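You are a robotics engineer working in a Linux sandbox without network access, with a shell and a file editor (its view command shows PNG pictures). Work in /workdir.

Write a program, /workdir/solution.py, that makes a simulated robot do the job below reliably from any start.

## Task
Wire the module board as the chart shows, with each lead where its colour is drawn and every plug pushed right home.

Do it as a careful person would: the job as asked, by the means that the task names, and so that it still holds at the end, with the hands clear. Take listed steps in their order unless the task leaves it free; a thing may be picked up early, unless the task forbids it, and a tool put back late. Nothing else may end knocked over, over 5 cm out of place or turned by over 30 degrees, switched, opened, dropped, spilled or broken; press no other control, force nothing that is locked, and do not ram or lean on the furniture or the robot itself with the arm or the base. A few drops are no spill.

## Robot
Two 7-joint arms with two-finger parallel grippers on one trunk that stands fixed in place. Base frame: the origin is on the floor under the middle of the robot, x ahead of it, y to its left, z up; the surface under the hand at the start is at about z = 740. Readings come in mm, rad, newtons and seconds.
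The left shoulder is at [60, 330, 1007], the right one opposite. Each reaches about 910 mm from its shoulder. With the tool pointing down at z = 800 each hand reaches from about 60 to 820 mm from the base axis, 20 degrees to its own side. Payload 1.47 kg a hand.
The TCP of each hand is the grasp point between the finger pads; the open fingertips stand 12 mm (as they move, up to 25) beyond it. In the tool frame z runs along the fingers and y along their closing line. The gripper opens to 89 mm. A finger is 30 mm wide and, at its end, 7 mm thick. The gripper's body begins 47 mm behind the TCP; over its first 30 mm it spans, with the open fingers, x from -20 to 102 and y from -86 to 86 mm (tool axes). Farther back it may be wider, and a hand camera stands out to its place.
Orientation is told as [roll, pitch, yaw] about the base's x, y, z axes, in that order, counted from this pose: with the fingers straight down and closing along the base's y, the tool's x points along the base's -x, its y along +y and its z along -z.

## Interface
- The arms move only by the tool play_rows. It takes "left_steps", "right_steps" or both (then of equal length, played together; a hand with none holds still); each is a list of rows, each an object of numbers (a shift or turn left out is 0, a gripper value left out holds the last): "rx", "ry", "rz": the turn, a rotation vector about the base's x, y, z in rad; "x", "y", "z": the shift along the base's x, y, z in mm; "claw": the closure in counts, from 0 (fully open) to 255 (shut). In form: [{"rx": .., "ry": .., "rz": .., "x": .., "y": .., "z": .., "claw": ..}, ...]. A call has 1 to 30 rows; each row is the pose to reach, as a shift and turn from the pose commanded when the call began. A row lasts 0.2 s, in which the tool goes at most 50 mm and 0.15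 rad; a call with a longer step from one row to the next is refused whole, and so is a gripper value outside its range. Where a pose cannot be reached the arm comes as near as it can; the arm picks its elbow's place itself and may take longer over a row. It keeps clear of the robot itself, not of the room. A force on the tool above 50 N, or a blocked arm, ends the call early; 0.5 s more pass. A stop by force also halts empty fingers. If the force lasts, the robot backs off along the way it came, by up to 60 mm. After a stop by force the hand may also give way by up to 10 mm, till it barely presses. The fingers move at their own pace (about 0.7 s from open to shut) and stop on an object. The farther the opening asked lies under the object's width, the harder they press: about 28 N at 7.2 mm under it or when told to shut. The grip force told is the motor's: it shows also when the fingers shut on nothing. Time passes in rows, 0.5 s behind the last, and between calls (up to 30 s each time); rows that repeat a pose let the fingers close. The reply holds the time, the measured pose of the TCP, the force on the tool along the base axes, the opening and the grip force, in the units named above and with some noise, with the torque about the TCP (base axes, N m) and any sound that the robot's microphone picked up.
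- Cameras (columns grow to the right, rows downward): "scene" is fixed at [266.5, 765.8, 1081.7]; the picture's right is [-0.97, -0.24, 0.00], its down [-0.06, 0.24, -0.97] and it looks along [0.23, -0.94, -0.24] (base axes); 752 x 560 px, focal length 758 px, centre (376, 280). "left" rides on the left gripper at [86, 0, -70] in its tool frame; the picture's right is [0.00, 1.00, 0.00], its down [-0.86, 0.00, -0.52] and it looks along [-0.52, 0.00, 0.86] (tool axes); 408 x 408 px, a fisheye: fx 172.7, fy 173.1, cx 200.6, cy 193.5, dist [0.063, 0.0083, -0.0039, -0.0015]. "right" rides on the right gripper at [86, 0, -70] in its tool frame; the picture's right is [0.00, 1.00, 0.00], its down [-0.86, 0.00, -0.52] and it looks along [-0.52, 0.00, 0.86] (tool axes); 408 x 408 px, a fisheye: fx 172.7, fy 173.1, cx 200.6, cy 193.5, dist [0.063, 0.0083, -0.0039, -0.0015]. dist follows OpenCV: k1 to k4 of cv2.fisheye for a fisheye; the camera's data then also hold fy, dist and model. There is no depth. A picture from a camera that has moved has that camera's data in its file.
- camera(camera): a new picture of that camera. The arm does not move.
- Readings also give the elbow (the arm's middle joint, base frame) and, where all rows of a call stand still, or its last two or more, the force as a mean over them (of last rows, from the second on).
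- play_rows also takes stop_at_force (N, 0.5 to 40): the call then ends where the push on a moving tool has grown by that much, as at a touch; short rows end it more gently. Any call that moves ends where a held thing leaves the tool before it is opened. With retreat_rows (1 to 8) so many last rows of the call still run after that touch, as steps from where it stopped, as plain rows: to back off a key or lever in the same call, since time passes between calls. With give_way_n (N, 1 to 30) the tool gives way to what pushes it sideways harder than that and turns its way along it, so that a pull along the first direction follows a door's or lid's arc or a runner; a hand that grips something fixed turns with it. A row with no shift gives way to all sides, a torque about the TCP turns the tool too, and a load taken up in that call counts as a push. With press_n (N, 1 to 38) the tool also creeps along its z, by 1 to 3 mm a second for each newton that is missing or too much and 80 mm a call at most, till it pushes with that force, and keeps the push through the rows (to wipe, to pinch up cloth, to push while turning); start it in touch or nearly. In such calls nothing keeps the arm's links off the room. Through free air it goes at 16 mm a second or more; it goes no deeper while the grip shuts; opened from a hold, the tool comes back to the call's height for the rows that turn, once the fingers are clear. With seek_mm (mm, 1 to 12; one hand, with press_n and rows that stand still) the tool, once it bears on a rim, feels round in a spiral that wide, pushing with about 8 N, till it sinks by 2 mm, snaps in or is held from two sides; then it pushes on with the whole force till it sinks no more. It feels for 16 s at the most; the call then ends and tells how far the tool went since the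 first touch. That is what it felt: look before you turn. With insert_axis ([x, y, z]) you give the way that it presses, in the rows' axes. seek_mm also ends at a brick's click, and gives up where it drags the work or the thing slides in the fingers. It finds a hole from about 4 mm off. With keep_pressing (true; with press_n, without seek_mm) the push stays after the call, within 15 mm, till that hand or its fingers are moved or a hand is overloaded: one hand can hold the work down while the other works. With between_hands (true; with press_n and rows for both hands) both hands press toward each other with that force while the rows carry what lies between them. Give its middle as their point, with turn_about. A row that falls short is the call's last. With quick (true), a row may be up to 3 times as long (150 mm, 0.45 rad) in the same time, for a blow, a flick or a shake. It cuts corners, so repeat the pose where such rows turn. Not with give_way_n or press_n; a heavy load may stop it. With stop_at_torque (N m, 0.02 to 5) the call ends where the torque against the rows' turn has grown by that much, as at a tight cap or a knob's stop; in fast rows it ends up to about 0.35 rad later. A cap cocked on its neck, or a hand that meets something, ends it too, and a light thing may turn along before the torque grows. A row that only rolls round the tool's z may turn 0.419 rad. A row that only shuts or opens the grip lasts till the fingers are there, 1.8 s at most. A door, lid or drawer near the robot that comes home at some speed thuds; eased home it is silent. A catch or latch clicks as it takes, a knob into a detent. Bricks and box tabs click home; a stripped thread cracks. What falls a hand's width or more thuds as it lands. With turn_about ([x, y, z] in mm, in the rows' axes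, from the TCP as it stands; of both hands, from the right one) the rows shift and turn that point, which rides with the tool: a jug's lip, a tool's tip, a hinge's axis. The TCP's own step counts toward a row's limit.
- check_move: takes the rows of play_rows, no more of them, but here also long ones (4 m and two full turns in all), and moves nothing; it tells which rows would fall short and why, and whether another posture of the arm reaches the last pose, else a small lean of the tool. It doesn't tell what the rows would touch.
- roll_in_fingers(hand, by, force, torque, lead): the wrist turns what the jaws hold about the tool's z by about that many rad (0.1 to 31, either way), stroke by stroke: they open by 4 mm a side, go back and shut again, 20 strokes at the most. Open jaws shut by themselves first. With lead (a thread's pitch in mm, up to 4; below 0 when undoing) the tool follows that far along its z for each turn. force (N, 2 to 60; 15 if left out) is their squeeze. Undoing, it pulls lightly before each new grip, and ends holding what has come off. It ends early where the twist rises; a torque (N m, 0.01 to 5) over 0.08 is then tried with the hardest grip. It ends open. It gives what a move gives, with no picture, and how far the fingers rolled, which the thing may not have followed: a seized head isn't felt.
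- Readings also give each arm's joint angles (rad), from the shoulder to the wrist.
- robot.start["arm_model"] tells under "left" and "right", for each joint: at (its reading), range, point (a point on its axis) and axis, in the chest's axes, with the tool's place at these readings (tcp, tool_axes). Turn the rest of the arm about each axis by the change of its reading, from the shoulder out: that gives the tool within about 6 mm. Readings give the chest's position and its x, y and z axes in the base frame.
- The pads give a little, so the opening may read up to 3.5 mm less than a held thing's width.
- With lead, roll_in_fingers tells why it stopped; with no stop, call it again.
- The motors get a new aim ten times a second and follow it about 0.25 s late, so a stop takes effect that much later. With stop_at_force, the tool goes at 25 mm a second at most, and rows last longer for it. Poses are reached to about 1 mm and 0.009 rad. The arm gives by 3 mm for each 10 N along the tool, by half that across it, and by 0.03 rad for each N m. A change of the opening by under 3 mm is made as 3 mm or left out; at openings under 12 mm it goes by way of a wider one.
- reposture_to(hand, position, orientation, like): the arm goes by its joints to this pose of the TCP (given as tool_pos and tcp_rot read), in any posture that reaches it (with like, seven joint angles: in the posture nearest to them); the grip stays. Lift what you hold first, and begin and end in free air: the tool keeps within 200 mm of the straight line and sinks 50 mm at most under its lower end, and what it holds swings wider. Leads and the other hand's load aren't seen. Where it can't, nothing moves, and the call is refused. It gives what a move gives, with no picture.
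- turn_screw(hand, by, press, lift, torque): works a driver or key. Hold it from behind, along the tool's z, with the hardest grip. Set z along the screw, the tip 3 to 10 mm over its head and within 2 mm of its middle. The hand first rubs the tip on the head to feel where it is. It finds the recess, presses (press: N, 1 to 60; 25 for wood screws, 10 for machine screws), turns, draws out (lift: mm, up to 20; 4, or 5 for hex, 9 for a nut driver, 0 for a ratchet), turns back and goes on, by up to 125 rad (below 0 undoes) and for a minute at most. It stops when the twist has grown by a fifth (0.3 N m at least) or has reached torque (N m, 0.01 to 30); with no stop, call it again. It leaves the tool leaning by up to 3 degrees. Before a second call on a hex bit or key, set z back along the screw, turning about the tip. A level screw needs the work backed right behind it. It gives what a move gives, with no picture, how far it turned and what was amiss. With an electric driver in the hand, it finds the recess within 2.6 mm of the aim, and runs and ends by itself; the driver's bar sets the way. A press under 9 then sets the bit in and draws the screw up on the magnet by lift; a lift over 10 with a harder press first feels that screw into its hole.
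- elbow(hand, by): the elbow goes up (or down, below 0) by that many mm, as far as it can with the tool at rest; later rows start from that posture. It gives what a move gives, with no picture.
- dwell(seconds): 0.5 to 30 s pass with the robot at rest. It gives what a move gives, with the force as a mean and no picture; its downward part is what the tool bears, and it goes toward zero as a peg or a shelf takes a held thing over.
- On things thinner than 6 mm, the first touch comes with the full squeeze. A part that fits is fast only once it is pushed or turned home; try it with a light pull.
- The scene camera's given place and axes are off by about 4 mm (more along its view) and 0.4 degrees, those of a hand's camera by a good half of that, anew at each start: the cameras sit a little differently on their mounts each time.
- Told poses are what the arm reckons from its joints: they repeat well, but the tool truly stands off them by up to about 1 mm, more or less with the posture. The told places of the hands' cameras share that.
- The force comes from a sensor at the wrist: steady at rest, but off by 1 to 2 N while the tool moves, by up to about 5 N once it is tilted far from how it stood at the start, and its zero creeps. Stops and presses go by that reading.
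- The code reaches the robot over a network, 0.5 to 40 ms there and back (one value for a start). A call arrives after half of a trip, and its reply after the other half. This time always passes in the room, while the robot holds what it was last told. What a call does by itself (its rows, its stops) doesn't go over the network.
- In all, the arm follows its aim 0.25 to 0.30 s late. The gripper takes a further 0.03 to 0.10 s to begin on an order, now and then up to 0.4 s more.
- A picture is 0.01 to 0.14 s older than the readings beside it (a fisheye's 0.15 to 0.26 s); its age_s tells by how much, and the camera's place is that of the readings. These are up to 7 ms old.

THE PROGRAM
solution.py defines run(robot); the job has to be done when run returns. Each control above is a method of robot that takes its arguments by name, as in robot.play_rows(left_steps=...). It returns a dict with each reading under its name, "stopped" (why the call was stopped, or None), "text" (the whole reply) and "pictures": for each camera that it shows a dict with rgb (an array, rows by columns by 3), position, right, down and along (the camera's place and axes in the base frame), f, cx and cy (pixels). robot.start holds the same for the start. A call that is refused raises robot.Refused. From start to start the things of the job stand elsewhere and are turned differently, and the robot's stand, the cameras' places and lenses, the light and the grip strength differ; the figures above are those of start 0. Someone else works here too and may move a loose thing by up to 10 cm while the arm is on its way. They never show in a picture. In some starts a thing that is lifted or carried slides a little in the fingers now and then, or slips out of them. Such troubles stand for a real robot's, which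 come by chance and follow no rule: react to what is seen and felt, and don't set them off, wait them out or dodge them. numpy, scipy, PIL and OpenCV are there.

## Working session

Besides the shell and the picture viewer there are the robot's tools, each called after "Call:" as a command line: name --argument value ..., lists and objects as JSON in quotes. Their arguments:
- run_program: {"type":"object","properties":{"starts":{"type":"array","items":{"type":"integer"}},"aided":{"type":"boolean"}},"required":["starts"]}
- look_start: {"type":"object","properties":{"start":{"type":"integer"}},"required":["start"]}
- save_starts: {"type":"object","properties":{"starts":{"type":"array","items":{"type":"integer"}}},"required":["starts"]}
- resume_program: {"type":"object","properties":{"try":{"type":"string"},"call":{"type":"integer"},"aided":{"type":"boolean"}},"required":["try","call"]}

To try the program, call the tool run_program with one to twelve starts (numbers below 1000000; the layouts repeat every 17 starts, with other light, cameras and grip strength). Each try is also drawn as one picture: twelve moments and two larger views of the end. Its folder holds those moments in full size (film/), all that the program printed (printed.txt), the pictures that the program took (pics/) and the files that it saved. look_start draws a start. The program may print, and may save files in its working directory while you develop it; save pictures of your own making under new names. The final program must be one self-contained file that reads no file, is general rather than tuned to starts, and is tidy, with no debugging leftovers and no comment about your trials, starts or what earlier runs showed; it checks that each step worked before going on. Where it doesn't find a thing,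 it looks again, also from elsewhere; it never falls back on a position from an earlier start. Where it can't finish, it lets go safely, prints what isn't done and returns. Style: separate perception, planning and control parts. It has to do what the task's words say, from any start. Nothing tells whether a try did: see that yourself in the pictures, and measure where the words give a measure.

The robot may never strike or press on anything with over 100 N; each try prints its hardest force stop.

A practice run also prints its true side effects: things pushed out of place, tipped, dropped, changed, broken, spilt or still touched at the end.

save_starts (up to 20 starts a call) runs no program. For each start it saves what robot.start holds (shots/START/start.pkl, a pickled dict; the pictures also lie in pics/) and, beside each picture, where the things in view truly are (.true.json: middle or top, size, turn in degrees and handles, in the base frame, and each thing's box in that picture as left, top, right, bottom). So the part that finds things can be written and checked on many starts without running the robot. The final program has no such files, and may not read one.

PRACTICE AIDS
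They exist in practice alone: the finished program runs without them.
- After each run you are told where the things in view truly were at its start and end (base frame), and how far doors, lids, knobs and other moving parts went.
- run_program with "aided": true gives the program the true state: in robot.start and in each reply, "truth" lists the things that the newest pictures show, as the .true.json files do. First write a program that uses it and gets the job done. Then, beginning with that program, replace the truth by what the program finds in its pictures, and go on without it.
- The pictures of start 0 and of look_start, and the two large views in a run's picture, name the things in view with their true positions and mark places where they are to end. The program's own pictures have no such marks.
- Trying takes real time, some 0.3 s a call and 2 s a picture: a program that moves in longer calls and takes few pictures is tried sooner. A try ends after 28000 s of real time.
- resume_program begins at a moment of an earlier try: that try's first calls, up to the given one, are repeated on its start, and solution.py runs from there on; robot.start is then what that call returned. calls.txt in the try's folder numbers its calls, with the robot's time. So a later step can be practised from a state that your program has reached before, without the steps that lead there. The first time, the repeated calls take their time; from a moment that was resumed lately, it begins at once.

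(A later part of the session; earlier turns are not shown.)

```bash
cd /workdir; cat src/p5.py
```

```text
# ======================================================================================
# The job
# ======================================================================================

# Viewpoints: x, y, height over the bench, heading, lean, and the camera's turn about the fingers.
# Those for the calibration are the left hand's, and are mirrored for the right one.
CALIBRATION_SPOTS = ((-70, 130, 150, -10, 10, 0), (-110, 60, 170, -20, 15, 90),
                     (-190, 90, 220, -15, 52, 180), (-70, 130, 130, -25, 50, 180))
CHART_SPOTS = ((-150, -20, 190, -10, 55, 180), (-230, 40, 160, 0, 65, 180))
# Those for finding plugs are counted from the place of interest, the first from before the board.
SURVEY_SPOTS = ((-245, 0, 135, 0, 28, 180), (-130, 0, 170, 0, 35, 180), (-170, 130, 150, -30, 35, 180),
                (-170, -130, 150, 30, 35, 180), (-50, 0, 200, 0, 15, 180), (-260, 0, 200, 0, 0, 180))

CORD_PULL_LIMIT, SNAG_LIMIT = 8.0, 3.5
SEATING_TOLERANCE = 1.0
MOST_STEPS = 60


class Wiring:
    """Looks, plans and acts until the board is wired."""

    def __init__(self, robot):
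        self.rig = Rig(robot)
        self.bench = None
        self.mounts, self.whites, self.rim_heights = {}, {}, {}
        self.views = []
        self.parked = set()
        self.side, self.focus = "right", 0.0
        self.setbacks, self.restarts, self.rechecks = Counter(), Counter(), Counter()
        self.unsure = set()

    # ---- Getting about ---------------------------------------------------------------

    def move_to(self, side, tool, joints=None):
        """Take the empty hand to a pose; tells whether it got there."""
        rig, arm = self.rig, self.rig.arms[side]
        start, obstacles = rig.joints(side), rig.balls(OTHER_SIDE[side])
        goals = [joints]
        if joints is None:
            goals = [goal for goal in [arm.solve(tool, start), *arm.postures(tool)] if goal is not None
                     and arm_clearance(self.bench, arm, goal, obstacles) > 5]
            goals.sort(key=lambda goal: np.abs(goal - start).max() + 2 * goal[2] ** 2)
        self.parked.discard(side)
        for goal in goals:
            path = plan_transit(self.bench, arm, rig.joints(side), goal, obstacles)
            if path and all(rig.swing(side, posture, tool if posture is goal else None)
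                            for posture in path):
                return True
        log("NO WAY", side, tool[:3, 3].round(), len(goals))  #DBG
        return False

    def park(self, side):
        if side not in self.parked and self.move_to(side, park_pose(side)):
            self.parked.add(side)

    def work_with(self, side):
        """Get the other arm out of this one's way."""
        self.side = side
        self.park(OTHER_SIDE[side])

    def let_go(self, side):
        """Open the fingers and draw the hand back, by another way if a cord holds it."""
        rig, start = self.rig, self.rig.tool(side)
        back, across = -start[:3, 2], start[:3, 1]
        for gap, way in ((OPEN, back + 0.2 * UP), (ASTRIDE, back - 0.3 * UP), (NARROW, back + across),
                         (NARROW, back - across), (OPEN, back + 2 * UP)):
            rig.set_gap(side, gap)
            rig.slide(side, shifted(start, 90 * unit(way)), stop_at_force=SNAG_LIMIT)
            if not rig.state["stopped"]:
                break
            log("NO: SNAG", (rig.tool(side)[:3, 3] - start[:3, 3]).round())  #DBG
            self.unsure.update(self.bench.seated)
            rig.slide(side, shifted(start, 25 * back), stop_at_force=SNAG_LIMIT)

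    def withdraw(self, side):
        """Draw the empty hand level out from among the cords."""
        tool = self.rig.tool(side)
        if way := overhang(self.bench, tool):
            self.rig.slide(side, shifted(tool, -way * self.bench.board[:3, 0]), stop_at_force=SNAG_LIMIT)

    # ---- Looking ---------------------------------------------------------------------

    def look(self, camera):
        view = self.rig.picture(camera)
        view.remount(self.mounts.get(camera, np.zeros(6)))
        return view

    def look_from(self, sides, spot):
        """The view from a viewpoint, or from one turned aside, in a list that is empty if no hand gets there."""
        for side, swerve in itertools.product(sides, (0, -25, 25)):
            self.work_with(side)
            if self.move_to(side, viewpoint(self.bench.board, *np.add(spot, [0, 0, 0, swerve, 0, 0]))):
                return [self.look(side)]
        return []

    def sights(self, views, colour, besides=None):
        """The evidence of a colour in these views, but for the known plugs other than one."""
        known = [plug for plug in [*self.bench.seated.values(), *self.bench.loose]
                 if plug.colour == colour and plug is not besides]
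        return [Sight(view, colour, self.whites[view.camera], self.bench.board).without(known)
                for view in views if view.camera in self.whites]

    def locate_board(self):
        """The views that show the board and its rough pose; the hands look about if need be."""
        views = [self.look(camera) for camera in (*SIDES, "scene")]
        board = find_board(views)
        for side, turn in itertools.product(SIDES, (0.6, -1.2)):
            if board is None:
                tool, sign = self.rig.tool(side), SIDES[side]
                self.rig.slide(side, make_pose(tool[:3, 3] + [-15, 40 * sign, 25],
                                               rotation([0, -0.15, sign * turn]) @ tool[:3, :3]))
                views += [self.look(side), self.look("scene")]
                board = find_board(views)
        if board is None:
            raise Unfinished("the module board was not found")
        return views, board

    def feel_height(self, side):
        """Feel with the fingertips how high the sockets' rims are, as this arm reckons."""
        rig, board = self.rig, self.bench.board
        between = carried(board, SIDES[side] * SOCKETS[2:4].mean(axis=0))
        spot = viewpoint(board, 0, 0, 0, 0, 30, 180)
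        fingers = carried(spot, hand_points(OPEN))
        spot = shifted(spot, between - fingers[fingers[:, 2] < fingers[:, 2].min() + 0.1].mean(axis=0))
        if not (self.move_to(side, shifted(spot, 50 * UP)) and rig.slide(side, shifted(spot, 9 * UP))):
            return
        rig.slide(side, shifted(spot, -8 * UP), step=2, stop_at_force=3)
        height = carried(rig.tool(side), hand_points(OPEN))[:, 2].min()
        if rig.state["stopped"] and abs(height - between[2]) < 5:
            self.rim_heights[side] = height
        log("FELT", side, round(height, 2), side in self.rim_heights)  #DBG
        rig.slide(side, shifted(spot, 50 * UP))

    def calibrate_cameras(self, views):
        """Measure the board's pose and the cameras' mounts and colour casts."""
        for side, sign in SIDES.items():
            for spot in CALIBRATION_SPOTS:
                views += self.look_from([side], np.multiply(spot, [1, sign, 1, sign, 1, sign]))
            self.bench.board = calibrate(views, self.bench.board, 3)[0]
            self.feel_height(side)
        views.append(self.look("scene"))
        if self.rim_heights:
            self.bench.board[2, 3] = np.mean(list(self.rim_heights.values()))
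        self.bench.board, self.mounts, useful = calibrate(views, self.bench.board, 0)
        if min(useful[side] for side in SIDES) < 2:
            raise Unfinished("the hand cameras could not be calibrated on the sockets")
        for camera in useful:
            self.whites[camera] = white_of([view for view in views if view.camera == camera],
                                           self.bench.board)
        log("BOARD", self.bench.board[:3, 3].round(2), round(heading_of(self.bench.board) / DEG, 2), dict(useful))  #DBG
        note_state(self)  #DBG

    def read_wiring(self, views):
        """The sockets' colours on the chart, as the most views agree."""
        readings = Counter()
        for side, spot in [(None, None), *itertools.product(("right", "left"), CHART_SPOTS)]:
            if side is not None:
                views = self.look_from([side], spot)
            readings.update(read_chart(view, self.bench.board, self.whites[view.camera])
                            for view in views if view.camera in self.whites)
            del readings[None]
            log("CHART", list(readings.values()))  #DBG
            if readings and 2 * max(readings.values()) - sum(readings.values()) >= 2:
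                break
        if not readings:
            raise Unfinished("the chart could not be read")
        return readings.most_common(1)[0][0]

    def get_bearings(self):
        for side in SIDES:
            self.rig.set_gap(side, OPEN)
        views, board = self.locate_board()
        self.bench = Bench(board)
        self.calibrate_cameras(views)
        self.bench.wiring = self.read_wiring(views)

    def spot_plugs(self, views, colours):
        """Find the loose plugs of these colours anew."""
        bench = self.bench
        bench.loose = [plug for plug in bench.loose if plug.colour not in colours]
        for colour in colours:
            if count := len(bench.open_sockets(colour)):
                bench.loose += find_plugs(colour, self.sights(views, colour), bench.board, count)

    def survey(self, spots):
        """Look from these viewpoints, and find the loose plugs in all views that still hold."""
        for x, y, *posing in spots:
            spot = (x, np.clip(y + self.focus, -260, 260), *posing)
            self.views += self.look_from([self.side, OTHER_SIDE[self.side]], spot)
        self.views = [view for view in self.views if view.camera != "scene"] + [self.look("scene")]
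        self.spot_plugs(self.views, COLOURS)
        note_plugs("SURVEY", self.bench, self.bench.loose)  #DBG

    # ---- Choosing --------------------------------------------------------------------

    def plan_for(self, plugs, clearing=False):
        """The best job for one of these loose plugs: into a socket, else out into the open."""
        bench, arms = self.bench, self.rig.arms
        for leans, rolled in ((LEANS, False), (STEEPER_LEANS, True)):
            job = cheapest(bench, arms, [
                replace(job, cost=job.cost + 2 * self.setbacks[plug.colour]) for plug in plugs
                for job in insertion_jobs(bench, plug, clean(find_grasps(bench, plug, leans, rolled)),
                                          bench.open_sockets(plug.colour))])
            if job is not None:
                return job
        if not clearing:
            return None
        return cheapest(bench, arms, [job for plug in plugs for job in clearing_jobs(
            bench, plug, find_grasps(bench, plug, MOVING_LEANS, True, True) + end_grasps(bench, plug))])

    def choose(self):
        """The next job: a begun lead is finished first, or laid anew if that cannot be."""
        bench = self.bench
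        if len(bench.seated) == len(SOCKETS):
            return None
        begun = [plug for plug in bench.seated.values()
                 if bench.open_sockets(plug.colour) and self.restarts[plug.colour] < 3][:1]
        colours = [plug.colour for plug in begun] or [c for c in COLOURS if self.restarts[c] < 3]
        if not begun or self.setbacks[colours[0]] < 5:
            for spots, choosy, clearing in ((SURVEY_SPOTS[:1], True, False), (SURVEY_SPOTS[1:2], True, True),
                                            (SURVEY_SPOTS[2:], False, True)):
                self.survey(spots)
                job = self.plan_for([plug for plug in bench.loose if plug.colour in colours and not (
                    choosy and (plug.match < 0.72 or self.setbacks[plug.colour] >= 3))], clearing)
                if job is not None:
                    return job
        for plug in begun:
            self.restarts[plug.colour] += 1
            self.setbacks[plug.colour] = 0
            return cheapest(bench, self.rig.arms,
                            insertion_jobs(bench, plug, socket_grasps(plug), bench.sockets_of(plug.colour)))
        return None

    # ---- One plug --------------------------------------------------------------------

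    def stand_off(self, job, standoff):
        self.work_with(job.side)
        tool = job.grasp.tool(standoff)
        joints = self.rig.arms[job.side].solve(tool, job.route[1][1])
        if joints is None or not self.move_to(job.side, tool, joints):
            self.rig.arms[job.side].refused.append(job.route[1][1])
            raise Setback("no way to the plug")

    def close_in(self, job):
        """Bring the hand over a loose plug, measuring it anew on the way; gives the job as it then is."""
        plug, earlier, self.views = job.plug, self.views, []
        for standoff in (HOVER, LIFT):
            self.stand_off(job, standoff)
            self.views.append(self.look(job.side))
            sights = self.sights(self.views + earlier, plug.colour, plug)
            plug.pose = fit_either_way(plug.colour, sights, self.bench.board, plug.middle,
                                       heading_of(plug.pose), pitch_of(plug.pose)).pose
            plug.match = outline_match(sights[:len(self.views)], [plug.pose])
            note_plugs("CLOSE", self.bench, [plug])  #DBG
            if plug.match < 0.5:
                raise Setback("the plug is not where it was")
            if standoff == HOVER:
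                self.spot_plugs(self.views + earlier, [c for c in COLOURS if c != plug.colour])
            job = self.replan(job)
        return job

    def alike(self, job, grasps):
        """The best job that has the same hand and socket as this one, with one of these grasps, or None."""
        jobs = insertion_jobs(self.bench, job.plug, clean(grasps), [] if job.socket is None else [job.socket])
        return cheapest(self.bench, self.rig.arms, [other for other in jobs if other.side == job.side])

    def replan(self, job):
        """The job for a plug that has been measured anew, with the same hand if that can be."""
        job = self.alike(job, find_grasps(self.bench, job.plug, LEANS)) or self.plan_for([job.plug], True)
        if job is None:
            raise Setback("the plug is out of reach")
        note_job(self, job, "  REJOB")  #DBG
        return job

    def take(self, job):
        """Close the fingers on the job's plug."""
        rig, side, grasp = self.rig, job.side, job.grasp
        self.stand_off(job, LIFT)
        self.views = []
        if abs(rig.gap(side) - grasp.opening) > 2:
            rig.set_gap(side, grasp.opening)
        rig.slide(side, grasp.tool(24))
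        rig.tare(side)
        rig.slide(side, grasp.tool(), step=5, stop_at_force=6)
        log("  AT", (rig.tool(side)[:3, 3] - grasp.tool()[:3, 3]).round(1))  #DBG
        if distance(rig.tool(side)[:3, 3], grasp.tool()[:3, 3]) < 4.5:
            rig.set_gap(side, 0)
            if rig.holds(side, grasp.width):
                return
            rig.set_gap(side, grasp.opening)
        elif job.plug in self.bench.loose:
            rig.spread(side)
        log("MISSED", (rig.tool(side)[:3, 3] - grasp.tool()[:3, 3]).round(1), rig.gap(side))  #DBG
        self.bench.failed_grasps.append(grasp.tool())
        rig.slide(side, grasp.tool(LIFT), stop_at_force=SNAG_LIMIT)
        raise Setback("the plug is not between the fingers")

    def take_flat(self, job):
        """Take a loose plug, and again with the hand rolled if the jaws caught its edges; gives the job."""
        rig, tried = self.rig, []
        self.take(job)
        while rig.gap(job.side) > HELD_GAP + 2 and len(tried) < 2:
            tried.append(job.grasp.frame[:3, 1])
            rolled = self.alike(job, [grasp for grasp in find_grasps(self.bench, job.plug, LEANS, True)
                                      if all(0.3 < abs(across @ grasp.frame[:3, 1]) < 0.95 for across in tried)])
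            log("NO: EDGES", rig.gap(job.side), rolled is not None)  #DBG
            if rolled is None:
                break
            rig.set_gap(job.side, max(job.grasp.opening, NARROW + 3))
            rig.slide(job.side, job.grasp.tool(LIFT), stop_at_force=SNAG_LIMIT)
            job = rolled
            self.take(job)
        return job

    def carry(self, job, route):
        """Carry the held plug through these poses; gives how many it passed without trouble."""
        rig, side = self.rig, job.side
        for passed, (tool, joints) in enumerate(route):
            arrived = rig.swing(side, joints, tool, lambda: np.linalg.norm(rig.load(side)) < CORD_PULL_LIMIT)
            if not rig.holds(side, job.grasp.width):
                self.let_go(side)
                raise Setback("the plug slipped out of the fingers")
            if not arrived:
                self.unsure.update(self.bench.seated)
                return passed
        return len(route)

    def lay_down(self, side, tool):
        """Lower the held plug toward this tool pose until it rests, and leave it there."""
        self.rig.slide(side, tool, step=5, stop_at_force=4)
        self.let_go(side)

    def take_back(self, job, passed, reason):
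        """Return the held plug to where it came from, from so far along its route."""
        route = job.route[passed:0:-1]
        if self.rig.holds(job.side, job.grasp.width) and self.carry(job, route) == len(route):
            self.lay_down(job.side, job.grasp.tool(3))
        else:
            self.let_go(job.side)
        raise Setback(reason)

    def enter(self, side, home, sweeping):
        """Bring the held plug's nose into the socket below it; tells whether that worked."""
        rig = self.rig
        for radius in (6, 9):
            rig.slide(side, shifted(home, (NOSE_LENGTH + 1.5) * UP), step=4, stop_at_force=6)
            if sweeping and rig.holds(side):
                rig.sweep(side)
            if not rig.holds(side):
                return False
            if rig.seek(side, radius) and (rig.snapped or rig.is_caught(side)):
                return True
            log("NO: not found")  #DBG
            rig.slide(side, shifted(rig.tool(side), 12 * UP), step=5, stop_at_force=15)
            sweeping = True
        return False

    def shake_out(self, side, number, home, attempt):
        """Lead the held plug up, away from its other end and back, so that its cord falls anew."""
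        board, plug = self.bench.board, self.bench.seated[number]
        other = self.bench.other_end(plug) or plug
        away, behind = np.sign(within(board, plug.middle)[1] - within(board, other.middle)[1]), (-1) ** attempt
        for offset in ((0, 10 * away, 50), (0, 60 * away, 110), (25 * behind, 25 * away, 55), (0, 0, 30)):
            self.rig.slide(side, shifted(home, board[:3, :3] @ offset), stop_at_force=SNAG_LIMIT)

    def feel_seating(self, side, number):
        """How far the plug in a socket stands proud; one that is nearly home is pressed down."""
        rim = self.bench.board[2, 3]
        gauge = shifted(gauge_pose(self.bench.seated[number]), (self.rim_heights.get(side, rim) - rim) * UP)
        proud = self.rig.tamp(side, gauge, TOUCHING_FORCE)
        if 0.7 * SEATING_TOLERANCE < proud < np.inf:
            force = TAMPING_FORCE if proud < 1.3 * SEATING_TOLERANCE else TOUCHING_FORCE
            proud = min(proud, self.rig.tamp(side, gauge, force))
        return proud

    def press_home(self, side, number, latched):
        """See that the plug in a socket is right home, and let go of it.

        A plug that has not latched is gripped afresh and pushed again. One that still stands proud
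        has a cord under it, and is taken out while the socket is cleared.
        """
        rig, bench = self.rig, self.bench
        grasp, mouth = socket_grasps(bench.seated[number])[0], bench.socket(number)
        self.unsure.add(number)
        for attempt in range(7):
            proud = self.feel_seating(side, number) if latched else np.inf
            if proud < -2 * SEATING_TOLERANCE:
                del bench.seated[number]
            elif proud < SEATING_TOLERANCE:
                self.unsure.remove(number)
            if proud < SEATING_TOLERANCE or attempt == 6:
                break
            rig.set_gap(side, grasp.opening)
            rig.slide(side, grasp.tool(), step=5, stop_at_force=10)
            rig.rest()
            rig.tare(side)
            rig.set_gap(side, 0)
            if not rig.holds(side):
                log("NO PLUG in", number, rig.gap(side))  #DBG
                del bench.seated[number]
                break
            if not latched and attempt % 3 < 2:
                rig.pull(side, mouth, 2.5)
                rig.seek(side)
            elif rig.pull(side, mouth, NOSE_LENGTH + 6):
                log("NO: CURE")  #DBG
                self.look("scene"), self.look(side)  #DBG
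                self.shake_out(side, number, grasp.tool(), attempt)
                if not self.enter(side, grasp.tool(), True):
                    del bench.seated[number]
                    rig.slide(side, shifted(grasp.tool(), 30 * UP - 90 * bench.board[:3, 0]))
                    self.lay_down(side, shifted(rig.tool(side), -60 * UP))
                    return
            else:
                log("NO: stuck")  #DBG
                latched = True
                continue
            latched = rig.push(side, mouth)
            log("  PUSHED", latched)  #DBG
        self.let_go(side)

    def plug_in(self, job):
        """Take the held plug from just over its socket right home."""
        rig, bench, side, home = self.rig, self.bench, job.side, job.route[-1][0]
        self.look(side), note_hold(self, job, rig.tool(side) @ np.linalg.inv(job.grasp.grip), 0)  #DBG
        rig.rest()
        rig.tare(side)
        self.unsure.add(job.socket)
        if not self.enter(side, home, False):
            rig.slide(side, job.route[-2][0], step=6)
            self.take_back(job, len(job.route) - 2, "the plug did not find its socket")
        latched = rig.push(side, bench.socket(job.socket), lean=1.5)
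        log("PRESSED", latched, True, (rig.tool(side)[:3, 3] - home[:3, 3]).round(1))  #DBG
        bench.loose = [plug for plug in bench.loose if plug is not job.plug]
        bench.seated[job.socket] = Plug(job.plug.colour, job.goal)
        self.press_home(side, job.socket, latched)
        if job.socket not in bench.seated:
            raise Setback("the plug did not stay in its socket")

    def perform(self, job):
        """Take a plug and bring it to the job's goal."""
        rig, bench = self.rig, self.bench
        standing = [number for number, plug in bench.seated.items() if plug is job.plug]
        if standing:
            self.take(job)
        else:
            job = self.take_flat(self.close_in(job))
        bench.failed_grasps.append(job.grasp.tool())
        for number in standing:
            self.unsure.add(number)
            if not rig.pull(job.side, bench.socket(number), NOSE_LENGTH + 6):
                self.let_go(job.side)
                raise Setback("the plug did not come out of its socket")
            del bench.seated[number]
        for passed, (tool, _) in enumerate(job.route[1:3]):
            if not rig.slide(job.side, tool, step=8, stop_at_force=CORD_PULL_LIMIT):
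                self.unsure.update(bench.seated)
                self.take_back(job, passed, "the plug is held back")
        self.focus = 0.6 * within(bench.board, job.goal[:3, 3])[1]
        route = job.route[3:-1]
        passed = self.carry(job, route)
        if passed < len(route):
            self.take_back(job, passed + 2, "the cord or the arm is held back")
        if job.socket is None:
            self.setbacks[job.plug.colour] += 1
            self.lay_down(job.side, job.route[-1][0])
        else:
            self.plug_in(job)
            self.setbacks[job.plug.colour] = 0
        bench.failed_grasps.clear()

    # ---- The whole board -------------------------------------------------------------

    def feel_again(self, number):
        """Press the plug in a socket home once more, and strike it off if the socket proves empty."""
        plug = self.bench.seated[number]
        grasp = socket_grasps(plug)[0]
        self.unsure.add(number)
        for side in nearer_first(plug.middle):
            self.work_with(side)
            if self.move_to(side, grasp.tool(LIFT + 15)):
                self.press_home(side, number, latched=True)
                log("REPRESSED", number, number not in self.unsure, number in self.bench.seated)  #DBG
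                self.views = []
                return

    def inspect(self, numbers):
        """Look at these sockets and feel those that seem amiss; tells whether any were not as thought."""
        bench, before, odd = self.bench, set(self.bench.seated), {}
        for group in np.array_split(np.arange(len(SOCKETS)), 4):
            if chosen := sorted(set(group.tolist()) & set(numbers)):
                y = SOCKETS[chosen, 1].mean()
                sides = nearer_first(bench.socket(chosen[0]))
                views = self.look_from(sides, (-120, y, 70, 0, 55, 180)) + [self.look("scene")]
                for number in chosen:
                    plug = bench.seated.get(number) or Plug(bench.wiring[number], bench.home(number, 0))
                    match = standing_match(self.sights(views, plug.colour, plug), plug.pose)
                    log("SEAT", number, plug.colour, int(number in bench.seated), round(match, 2))  #DBG
                    if (match > 0.42) != (number in bench.seated):
                        odd[number] = plug
        bench.seated.update(odd)
        bench.loose = [plug for plug in bench.loose if all(plug.colour != other.colour for other in odd.values())]
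        for number in odd:
            self.feel_again(number)
        self.unsure &= set(bench.seated)
        return set(bench.seated) != before

    def attempt(self, job):
        note_job(self, job, "JOB")  #DBG
        try:
            self.perform(job)
        except Setback as setback:
            log("SETBACK", setback)  #DBG
            self.setbacks[job.plug.colour] += 1
        self.withdraw(self.side)

    def take_stock(self):
        """Find out what is in the sockets that are in doubt, which are all if a plug was heard to pop out."""
        doubted = self.unsure - set(self.bench.seated)
        if self.rig.popped:
            log("NO: POP heard")  #DBG
            self.rig.popped, doubted = False, set(range(len(SOCKETS)))
            self.unsure.update(doubted)
        self.inspect(doubted)

    def wire(self):
        """Work until every socket has its plug and has passed inspection, or nothing more helps."""
        bench = self.bench
        for _ in range(MOST_STEPS):
            self.take_stock()
            if job := self.choose():
                self.attempt(job)
            elif doubted := [number for number in sorted(self.unsure) if self.rechecks[number] < 3]:
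                self.rechecks.update(doubted)
                for number in doubted:
                    self.feel_again(number)
            elif not self.inspect(range(len(SOCKETS))):
                unfinished = [colour for colour in COLOURS if bench.open_sockets(colour)]
                self.restarts.update(unfinished)
                if all(self.restarts[colour] >= 3 for colour in unfinished):
                    return
                self.views, self.focus = [], -self.focus

    def shortcomings(self):
        for number, colour in enumerate(self.bench.wiring):
            if number not in self.bench.seated:
                yield f"Socket {number + 1} from the left lacks its {colour} plug."
            elif number in self.unsure:
                yield f"The {colour} plug in socket {number + 1} from the left may not be right home."

    def stand_clear(self):
        for side in (self.side, OTHER_SIDE[self.side]):
            if self.rig.gap(side) < NARROW - 1:
                self.let_go(side)
            self.park(side)


def run(robot):
    wiring = Wiring(robot)
    try:
        wiring.get_bearings()
        wiring.wire()
        print("\n".join(wiring.shortcomings()) or "The board is wired, with every plug home.")
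    except (Unfinished, robot.Refused) as reason:
        print("The wiring is not finished:", reason)
    if wiring.bench is not None:
        wiring.stand_clear()
```

```bash
cd /workdir; cat src/p4.py; cat src/dbg.py
```

```text
# ======================================================================================
# Control
# ======================================================================================

TOUCHING_FORCE, TAMPING_FORCE, SEEKING_FORCE = 4.0, 9.0, 12.0
# The steps of a push or pull: the force, and how many degrees the plug is rocked ahead and aside.
LOAD_STEPS = ((10, 0, 0), (14, 0, 0), (17, 0, 0), (19, 0, 0), (20, 0.5, 0), (20, 2, 0), (20, 4, 0),
              (20, -2, 0), (20, 1, 2), (20, 1, -2), (24, 0, 0), (26, 2, 0), (26, 4, 0), (26, -3, 0))


def floats(values):
    return [float(value) for value in values]


def as_row(move):
    return dict(zip(("x", "y", "z", "rx", "ry", "rz"), floats(move)))


def closure(gap):
    return int(np.clip(255 * (1 - gap / 89), 0, 255))


def move_between(start, goal):
    return np.r_[goal[:3, 3] - start[:3, 3], rotation_vector(goal[:3, :3] @ start[:3, :3].T)]


class Rig:
    """The robot's moves and readings in terms of poses."""

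    def __init__(self, robot):
        self.robot = robot
        self.state = robot.start
        self.arms = {side: Arm(robot.start, side) for side in SIDES}
        self.snapped = self.popped = False
        self.idle_force = {}

    def listen(self, reply):
        """Note whether a reply tells of a plug snapping in or popping out, and hand it on."""
        heard = " ".join(line for line in reply["text"].splitlines() if line.startswith("heard"))
        self.snapped |= "snap" in heard
        self.popped |= "pop" in heard
        return reply

    def tool(self, side):
        axes = Rotation.from_euler("xyz", self.state[side + "_tcp_rot"]).as_matrix() @ FINGERS_DOWN
        return make_pose(self.state[side + "_tool_pos"], axes)

    def joints(self, side):
        return np.array(self.state[side + "_joint angles"])

    def gap(self, side):
        return self.state[side + "_finger_gap"]

    def force(self, side):
        return np.array(self.state.get(side + "_mean force", self.state[side + "_wrist_force"]))

    def tare(self, side):
        self.idle_force[side] = self.force(side)

    def load(self, side):
        """The force on the tool since it was tared."""
        return self.force(side) - self.idle_force[side]

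    def balls(self, side):
        """Balls that enclose an arm and its hand as they stand."""
        middles, radii = self.arms[side].balls(self.joints(side))
        hand = carried(self.tool(side), [[0, 0, -100], [0, 0, -30], [90, 0, -80]])
        return np.vstack([middles, hand]), np.r_[radii, 60, 65, 25]

    def holds(self, side, width=HELD_GAP):
        """Whether the jaws hold a part of a plug that is at least this wide."""
        return width - 2.5 < self.gap(side) < HELD_GAP * np.sqrt(2) + 1

    def outline(self):
        """The robot's hands and forearms as convex sets of points."""
        ball = unit([p for p in itertools.product((-1, 0, 1), repeat=3) if any(p)])
        parts = []
        for side, arm in self.arms.items():
            parts += [carried(self.tool(side), part) for part in hand_parts(round(self.gap(side)))]
            balls = [middle + radius * ball for middle, radius in zip(*arm.balls(self.joints(side)))]
            parts += [np.vstack(pair) for pair in zip(balls, balls[1:])]
        return parts

    def rest(self):
        self.state = self.listen(self.robot.dwell(seconds=0.5))

    def picture(self, camera):
        """A picture of the robot at rest, and the robot's outline at that time."""
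        if camera in SIDES:
            self.rest()
        reply = self.listen(self.robot.camera(camera=camera))
        note_picture(self, camera, reply)  #DBG
        return View(camera, reply["pictures"][camera], self.outline())

    def play(self, side, rows, **options):
        """Play rows on one hand; tells whether they ran to their end."""
        self.state = self.listen(self.robot.play_rows(**{side + "_steps": rows}, **options))
        note_move(self, side, "rows%d" % len(rows), options)  #DBG
        return not self.state["stopped"]

    def slide(self, side, goal, step=25.0, **options):
        """Move the tool straight to a pose; tells whether it got there."""
        move = move_between(self.tool(side), goal)
        count = int(min(28, max(np.linalg.norm(move[:3]) / step, np.linalg.norm(move[3:]) / 0.1))) + 1
        rows = [as_row(move * k / count) for k in range(1, count + 1)]
        return self.play(side, rows, **options) and distance(self.tool(side)[:3, 3], goal[:3, 3]) < 5

    def set_gap(self, side, gap):
        self.play(side, [{"claw": closure(gap)}] * 2)

    def spread(self, side, by=30):
        """Open the fingers wider while they bear on something, which rolls that aside."""
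        gaps = self.gap(side) + np.linspace(3, by, 10)
        self.play(side, [{"claw": closure(gap)} for gap in gaps], press_n=4)

    def nudge(self, side, shift, turn=np.zeros(3)):
        """Change the tool's aim a little and rest there, so that the force reads as a mean."""
        return self.play(side, [as_row(np.r_[shift, turn])] * 3)

    def seek(self, side, radius=6):
        """Feel for the hole below the held plug; tells whether the nose sank in."""
        self.snapped = False
        return not self.play(side, [{}] * 7, press_n=SEEKING_FORCE, insert_axis=[0, 0, -1], seek_mm=radius)

    def sweep(self, side, radius=9.0):
        """Draw the held plug's nose lightly round the spot below it, which brushes cords aside."""
        start = self.tool(side)
        self.nudge(side, [radius, 0, 0])
        self.play(side, [as_row([radius * (np.cos(angle) - 1), radius * np.sin(angle), 0])
                         for angle in np.linspace(-1, 3 * np.pi, 28).clip(0)], press_n=4, insert_axis=[0, 0, -1])
        self.nudge(side, 4 * UP)
        self.slide(side, shifted(start, (self.tool(side) - start)[2, 3] * UP), step=4)

    def work(self, side, mouth, way, done, lean=0.0):
        """Push (way 1) or pull (way -1) the held plug in its socket; tells whether done() came true.

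        A plug passes the latch only when it stands straight, so the hand is kept from bending under
        the load, yields to side forces, and rocks a plug that sticks. It eases off at the end.
        """
        start, aim = self.tool(side), np.zeros(6)
        forward = unit(np.cross(UP, start[:3, 2]))
        for wanted, ahead, aside in LOAD_STEPS:
            tool, force = self.tool(side), self.load(side)
            if done() or np.hypot(*force[:2]) > 20 or not self.holds(side):
                break
            rocked = rotation((way * (lean + ahead) * forward + aside * np.cross(forward, UP)) * DEG)
            turn = rotation_vector(rocked @ start[:3, :3] @ tool[:3, :3].T)
            shift = (np.r_[np.clip(0.25 * force[:2], -1.5, 1.5), np.clip((force[2] - way * wanted) / 1.4, -4, 4)]
                     + np.cross(turn, tool[:3, 3] - mouth))
            if not self.nudge(side, shift, turn):
                return False
            aim += np.r_[shift, turn]
        succeeded = done()
        self.play(side, [as_row(share * (move_between(start, self.tool(side)) - aim))
                         for share in (0.3, 0.6, 0.9, 0.9, 0.9)])
        return succeeded

    def push(self, side, mouth, lean=0.0):
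        """Push the held plug into the socket at this mouth; tells whether it snapped in."""
        return self.work(side, mouth, 1, lambda: self.snapped, lean)

    def pull(self, side, mouth, rise):
        """Draw the held plug so far up out of the socket at this mouth; tells whether it came."""
        start, popped = self.tool(side), self.popped
        came = self.work(side, mouth, -1,
                         lambda: (self.tool(side) - start)[2, 3] > min(rise, 6))
        left = rise - (self.tool(side) - start)[2, 3]
        if came and left > 1:
            came = self.slide(side, shifted(self.tool(side), left * UP), step=5, stop_at_force=10)
        self.snapped, self.popped = False, popped
        return came and self.holds(side)

    def tamp(self, side, gauge, force):
        """Press on a standing plug's shoulder; gives how far above the gauge pose the hand stopped.

        The reading is void, and taken again, if the fingertips stuck on the boot or slid off the shoulder.
        """
        for _ in range(3):
            self.set_gap(side, min(max(self.gap(side), HELD_GAP) + 6, NARROW + 4))
            self.slide(side, shifted(gauge, 9 * UP), stop_at_force=6)
            self.set_gap(side, ASTRIDE)
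            self.slide(side, shifted(gauge, -9 * UP), step=1.2, stop_at_force=force)
            log("  TAMPED", round((self.tool(side) - gauge)[2, 3], 1), self.gap(side))  #DBG
            if abs(self.gap(side) - ASTRIDE) < 2:
                return (self.tool(side) - gauge)[2, 3]
        return np.inf

    def is_caught(self, side):
        """Whether the held plug resists being moved to either side, as it does in a socket."""
        across, forces = self.tool(side)[:3, 1], []
        for shift in (4, -8, 4):
            self.nudge(side, shift * across)
            forces.append(self.force(side) @ across)
        return forces[1] - forces[0] > 4

    def swing(self, side, joints, tool=None, free=lambda: True, splits=3):
        """Go by the joints to a posture, in legs the robot accepts and while free(); tells whether it got there."""
        arm, start = self.arms[side], self.joints(side)
        tool = arm.forward(joints)[0] if tool is None else tool
        if np.all(np.abs(joints - start) < [0.9, 0.9, 0.9, 0.9, 1.7, 1.2, 2.6]):
            angles = Rotation.from_matrix(tool[:3, :3] @ FINGERS_DOWN).as_euler("xyz")
            try:
                self.state = self.listen(self.robot.reposture_to(
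                    hand=side, position=floats(tool[:3, 3]), orientation=floats(angles),
                    like=floats(joints)))
                note_move(self, side, "swing", joints.round(2))  #DBG
                return not self.state["stopped"] and free()
            except self.robot.Refused:
                log("  refused", side, joints.round(2), traceback.format_exc()[-160:].strip())  #DBG
                splits -= 1
                if splits < 0:
                    log("REFUSED", joints.round(1))  #DBG
                    arm.refused.append(joints)
                    return False
        return (self.swing(side, (start + joints) / 2, None, free, splits)
                and self.swing(side, joints, tool, free, splits))


# ---------------- debugging (stripped from the final program) ----------------
import pickle, time, traceback
np.set_printoptions(precision=2, suppress=True, linewidth=250)
_LOG = []
_G = dict(n=0, calls=0, truth={}, t0=time.time())
def log(*a):
    if not _LOG: _LOG.append(open('log.txt', 'w'))
    _LOG[0].write(' '.join(str(x) for x in a).replace('array', '').replace('np.float64','') + '\n'); _LOG[0].flush()
def _truth(reply):
    T = reply.get('truth')
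    if T is None: return None
    if isinstance(T, dict): T = T.get('things', T)
    return [t for t in T if t['name'].endswith('plug')]
def note_move(rig, side, what, extra):
    r = rig.state
    lines = [l for l in r['text'].split('\n') if l and not l.startswith(('left_', 'right_', 'chest', 'time')) and 'joints allow' not in l and 'stops so far' not in l]
    log(f"   t={r['time']:.1f} {side[0]} {what}", np.array(r[side + '_tool_pos']), 'F', rig.force(side), 'gap', r[side + '_finger_gap'], 'q', rig.joints(side),
        'dq%.2f' % np.abs(rig.joints(side) - extra).max() if what == 'swing' else extra or '', 'el', np.array(r[side + '_elbow']).round(), '|'.join(lines)[:260])
def note_picture(rig, camera, reply):
    _G['n'] += 1
    p = dict(reply['pictures'][camera]); p['rgb'] = cv2.imencode('.png', np.asarray(p['rgb']))[1]
    T = _truth(reply)
    if T is not None: _G['truth'] = T
    st = {k: v for k, v in rig.state.items() if k not in ('pictures', 'truth', 'arm_model')}
    pickle.dump((camera, p, st, T), open('v%03d.pkl' % _G['n'], 'wb'))
    log('  PIC', _G['n'], camera)
def note_state(w):
    pickle.dump((w.bench.board, w.mounts, w.whites, {k: v for k, v in w.rig.robot.start.items() if k != 'pictures'}), open('state.pkl', 'wb'))
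def note_plugs(tag, bench, plugs):
    for p in plugs:
        T = [t for t in _G['truth'] if t['name'] == p.colour + ' plug']
        e = ''
        if T:
            q = min(T, key=lambda t: distance(t['centre'], p.middle)); e = 'err %s tilt %s' % ((p.middle - q['centre']).round(1), q.get('tilt'))
        log(tag, p.colour, within(bench.board, p.middle).round(), 'h%.0f p%.0f m%.2f' % (heading_of(p.pose) / DEG, pitch_of(p.pose) / DEG, p.match), e)
def note_job(w, j, tag):
    if w.rig.state['time'] > 2100: raise Unfinished('debug time limit')
    g = j.grasp.grip; lean = np.arctan2(g[0, 2], -g[2, 2]) / DEG; ends = carried(g, [[x, 0, FINGER_END] for x in (-15, 15)])
    log(tag, 't=%.0f' % w.rig.state['time'], j.plug.colour, within(w.bench.board, j.plug.middle).round(), 'h%.0f p%.0f' % (heading_of(j.plug.pose) / DEG, pitch_of(j.plug.pose) / DEG), j.side[0],
        'lean%.0f d%.0f a%.0f%s r%.0f o%.0f' % (lean, -5 - ends[:, 2].min(), ends[:, 0].max() - 10, ' FLIP' if g[1, 1] < 0 else '', np.arcsin(j.grasp.frame[2, 1]) / DEG, j.grasp.opening), '->', j.socket,
        'f%.0f' % (np.arctan2(j.goal[0, 1], -j.goal[1, 1]) / DEG), '' if j.socket is not None else within(w.bench.board, j.goal[:3, 3]).round(), 'turn%.0f' % (j.turn / DEG), 'c%.1f' % j.cost)
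def note_hold(w, j, pose, match):
    tool = w.rig.tool(j.side); want = tool @ np.linalg.inv(j.grasp.grip)
    d = np.linalg.inv(want) @ pose
    out = ['HOLD' if match else '  HOLD2', 'gap', w.rig.gap(j.side), 'est', d[:3, 3].round(1), (rotation_vector(d[:3, :3])[1:] / DEG).round(), 'm%.2f' % match]
    T = [t for t in _G['truth'] if t['name'] == j.plug.colour + ' plug']
    if T:
        q = min(T, key=lambda t: distance(t['centre'], want[:3, 3]))
        out += ['true', within(want, q['centre']).round(1), 'tilt', q.get('tilt')]
    log(*out)
    pickle.dump((j.plug.colour, j.side, j.grasp.grip, j.socket, j.goal, [(p.colour, p.pose) for p in w.bench.seated.values()]), open('h%03d.pkl' % _G['n'], 'wb'))
_run = run
def run(robot):
    try:
        _run(robot)
    except Exception:
        log(traceback.format_exc()); print('CRASH', traceback.format_exc()[-300:])
    log('END real=%.0f' % (time.time() - _G['t0']))
```

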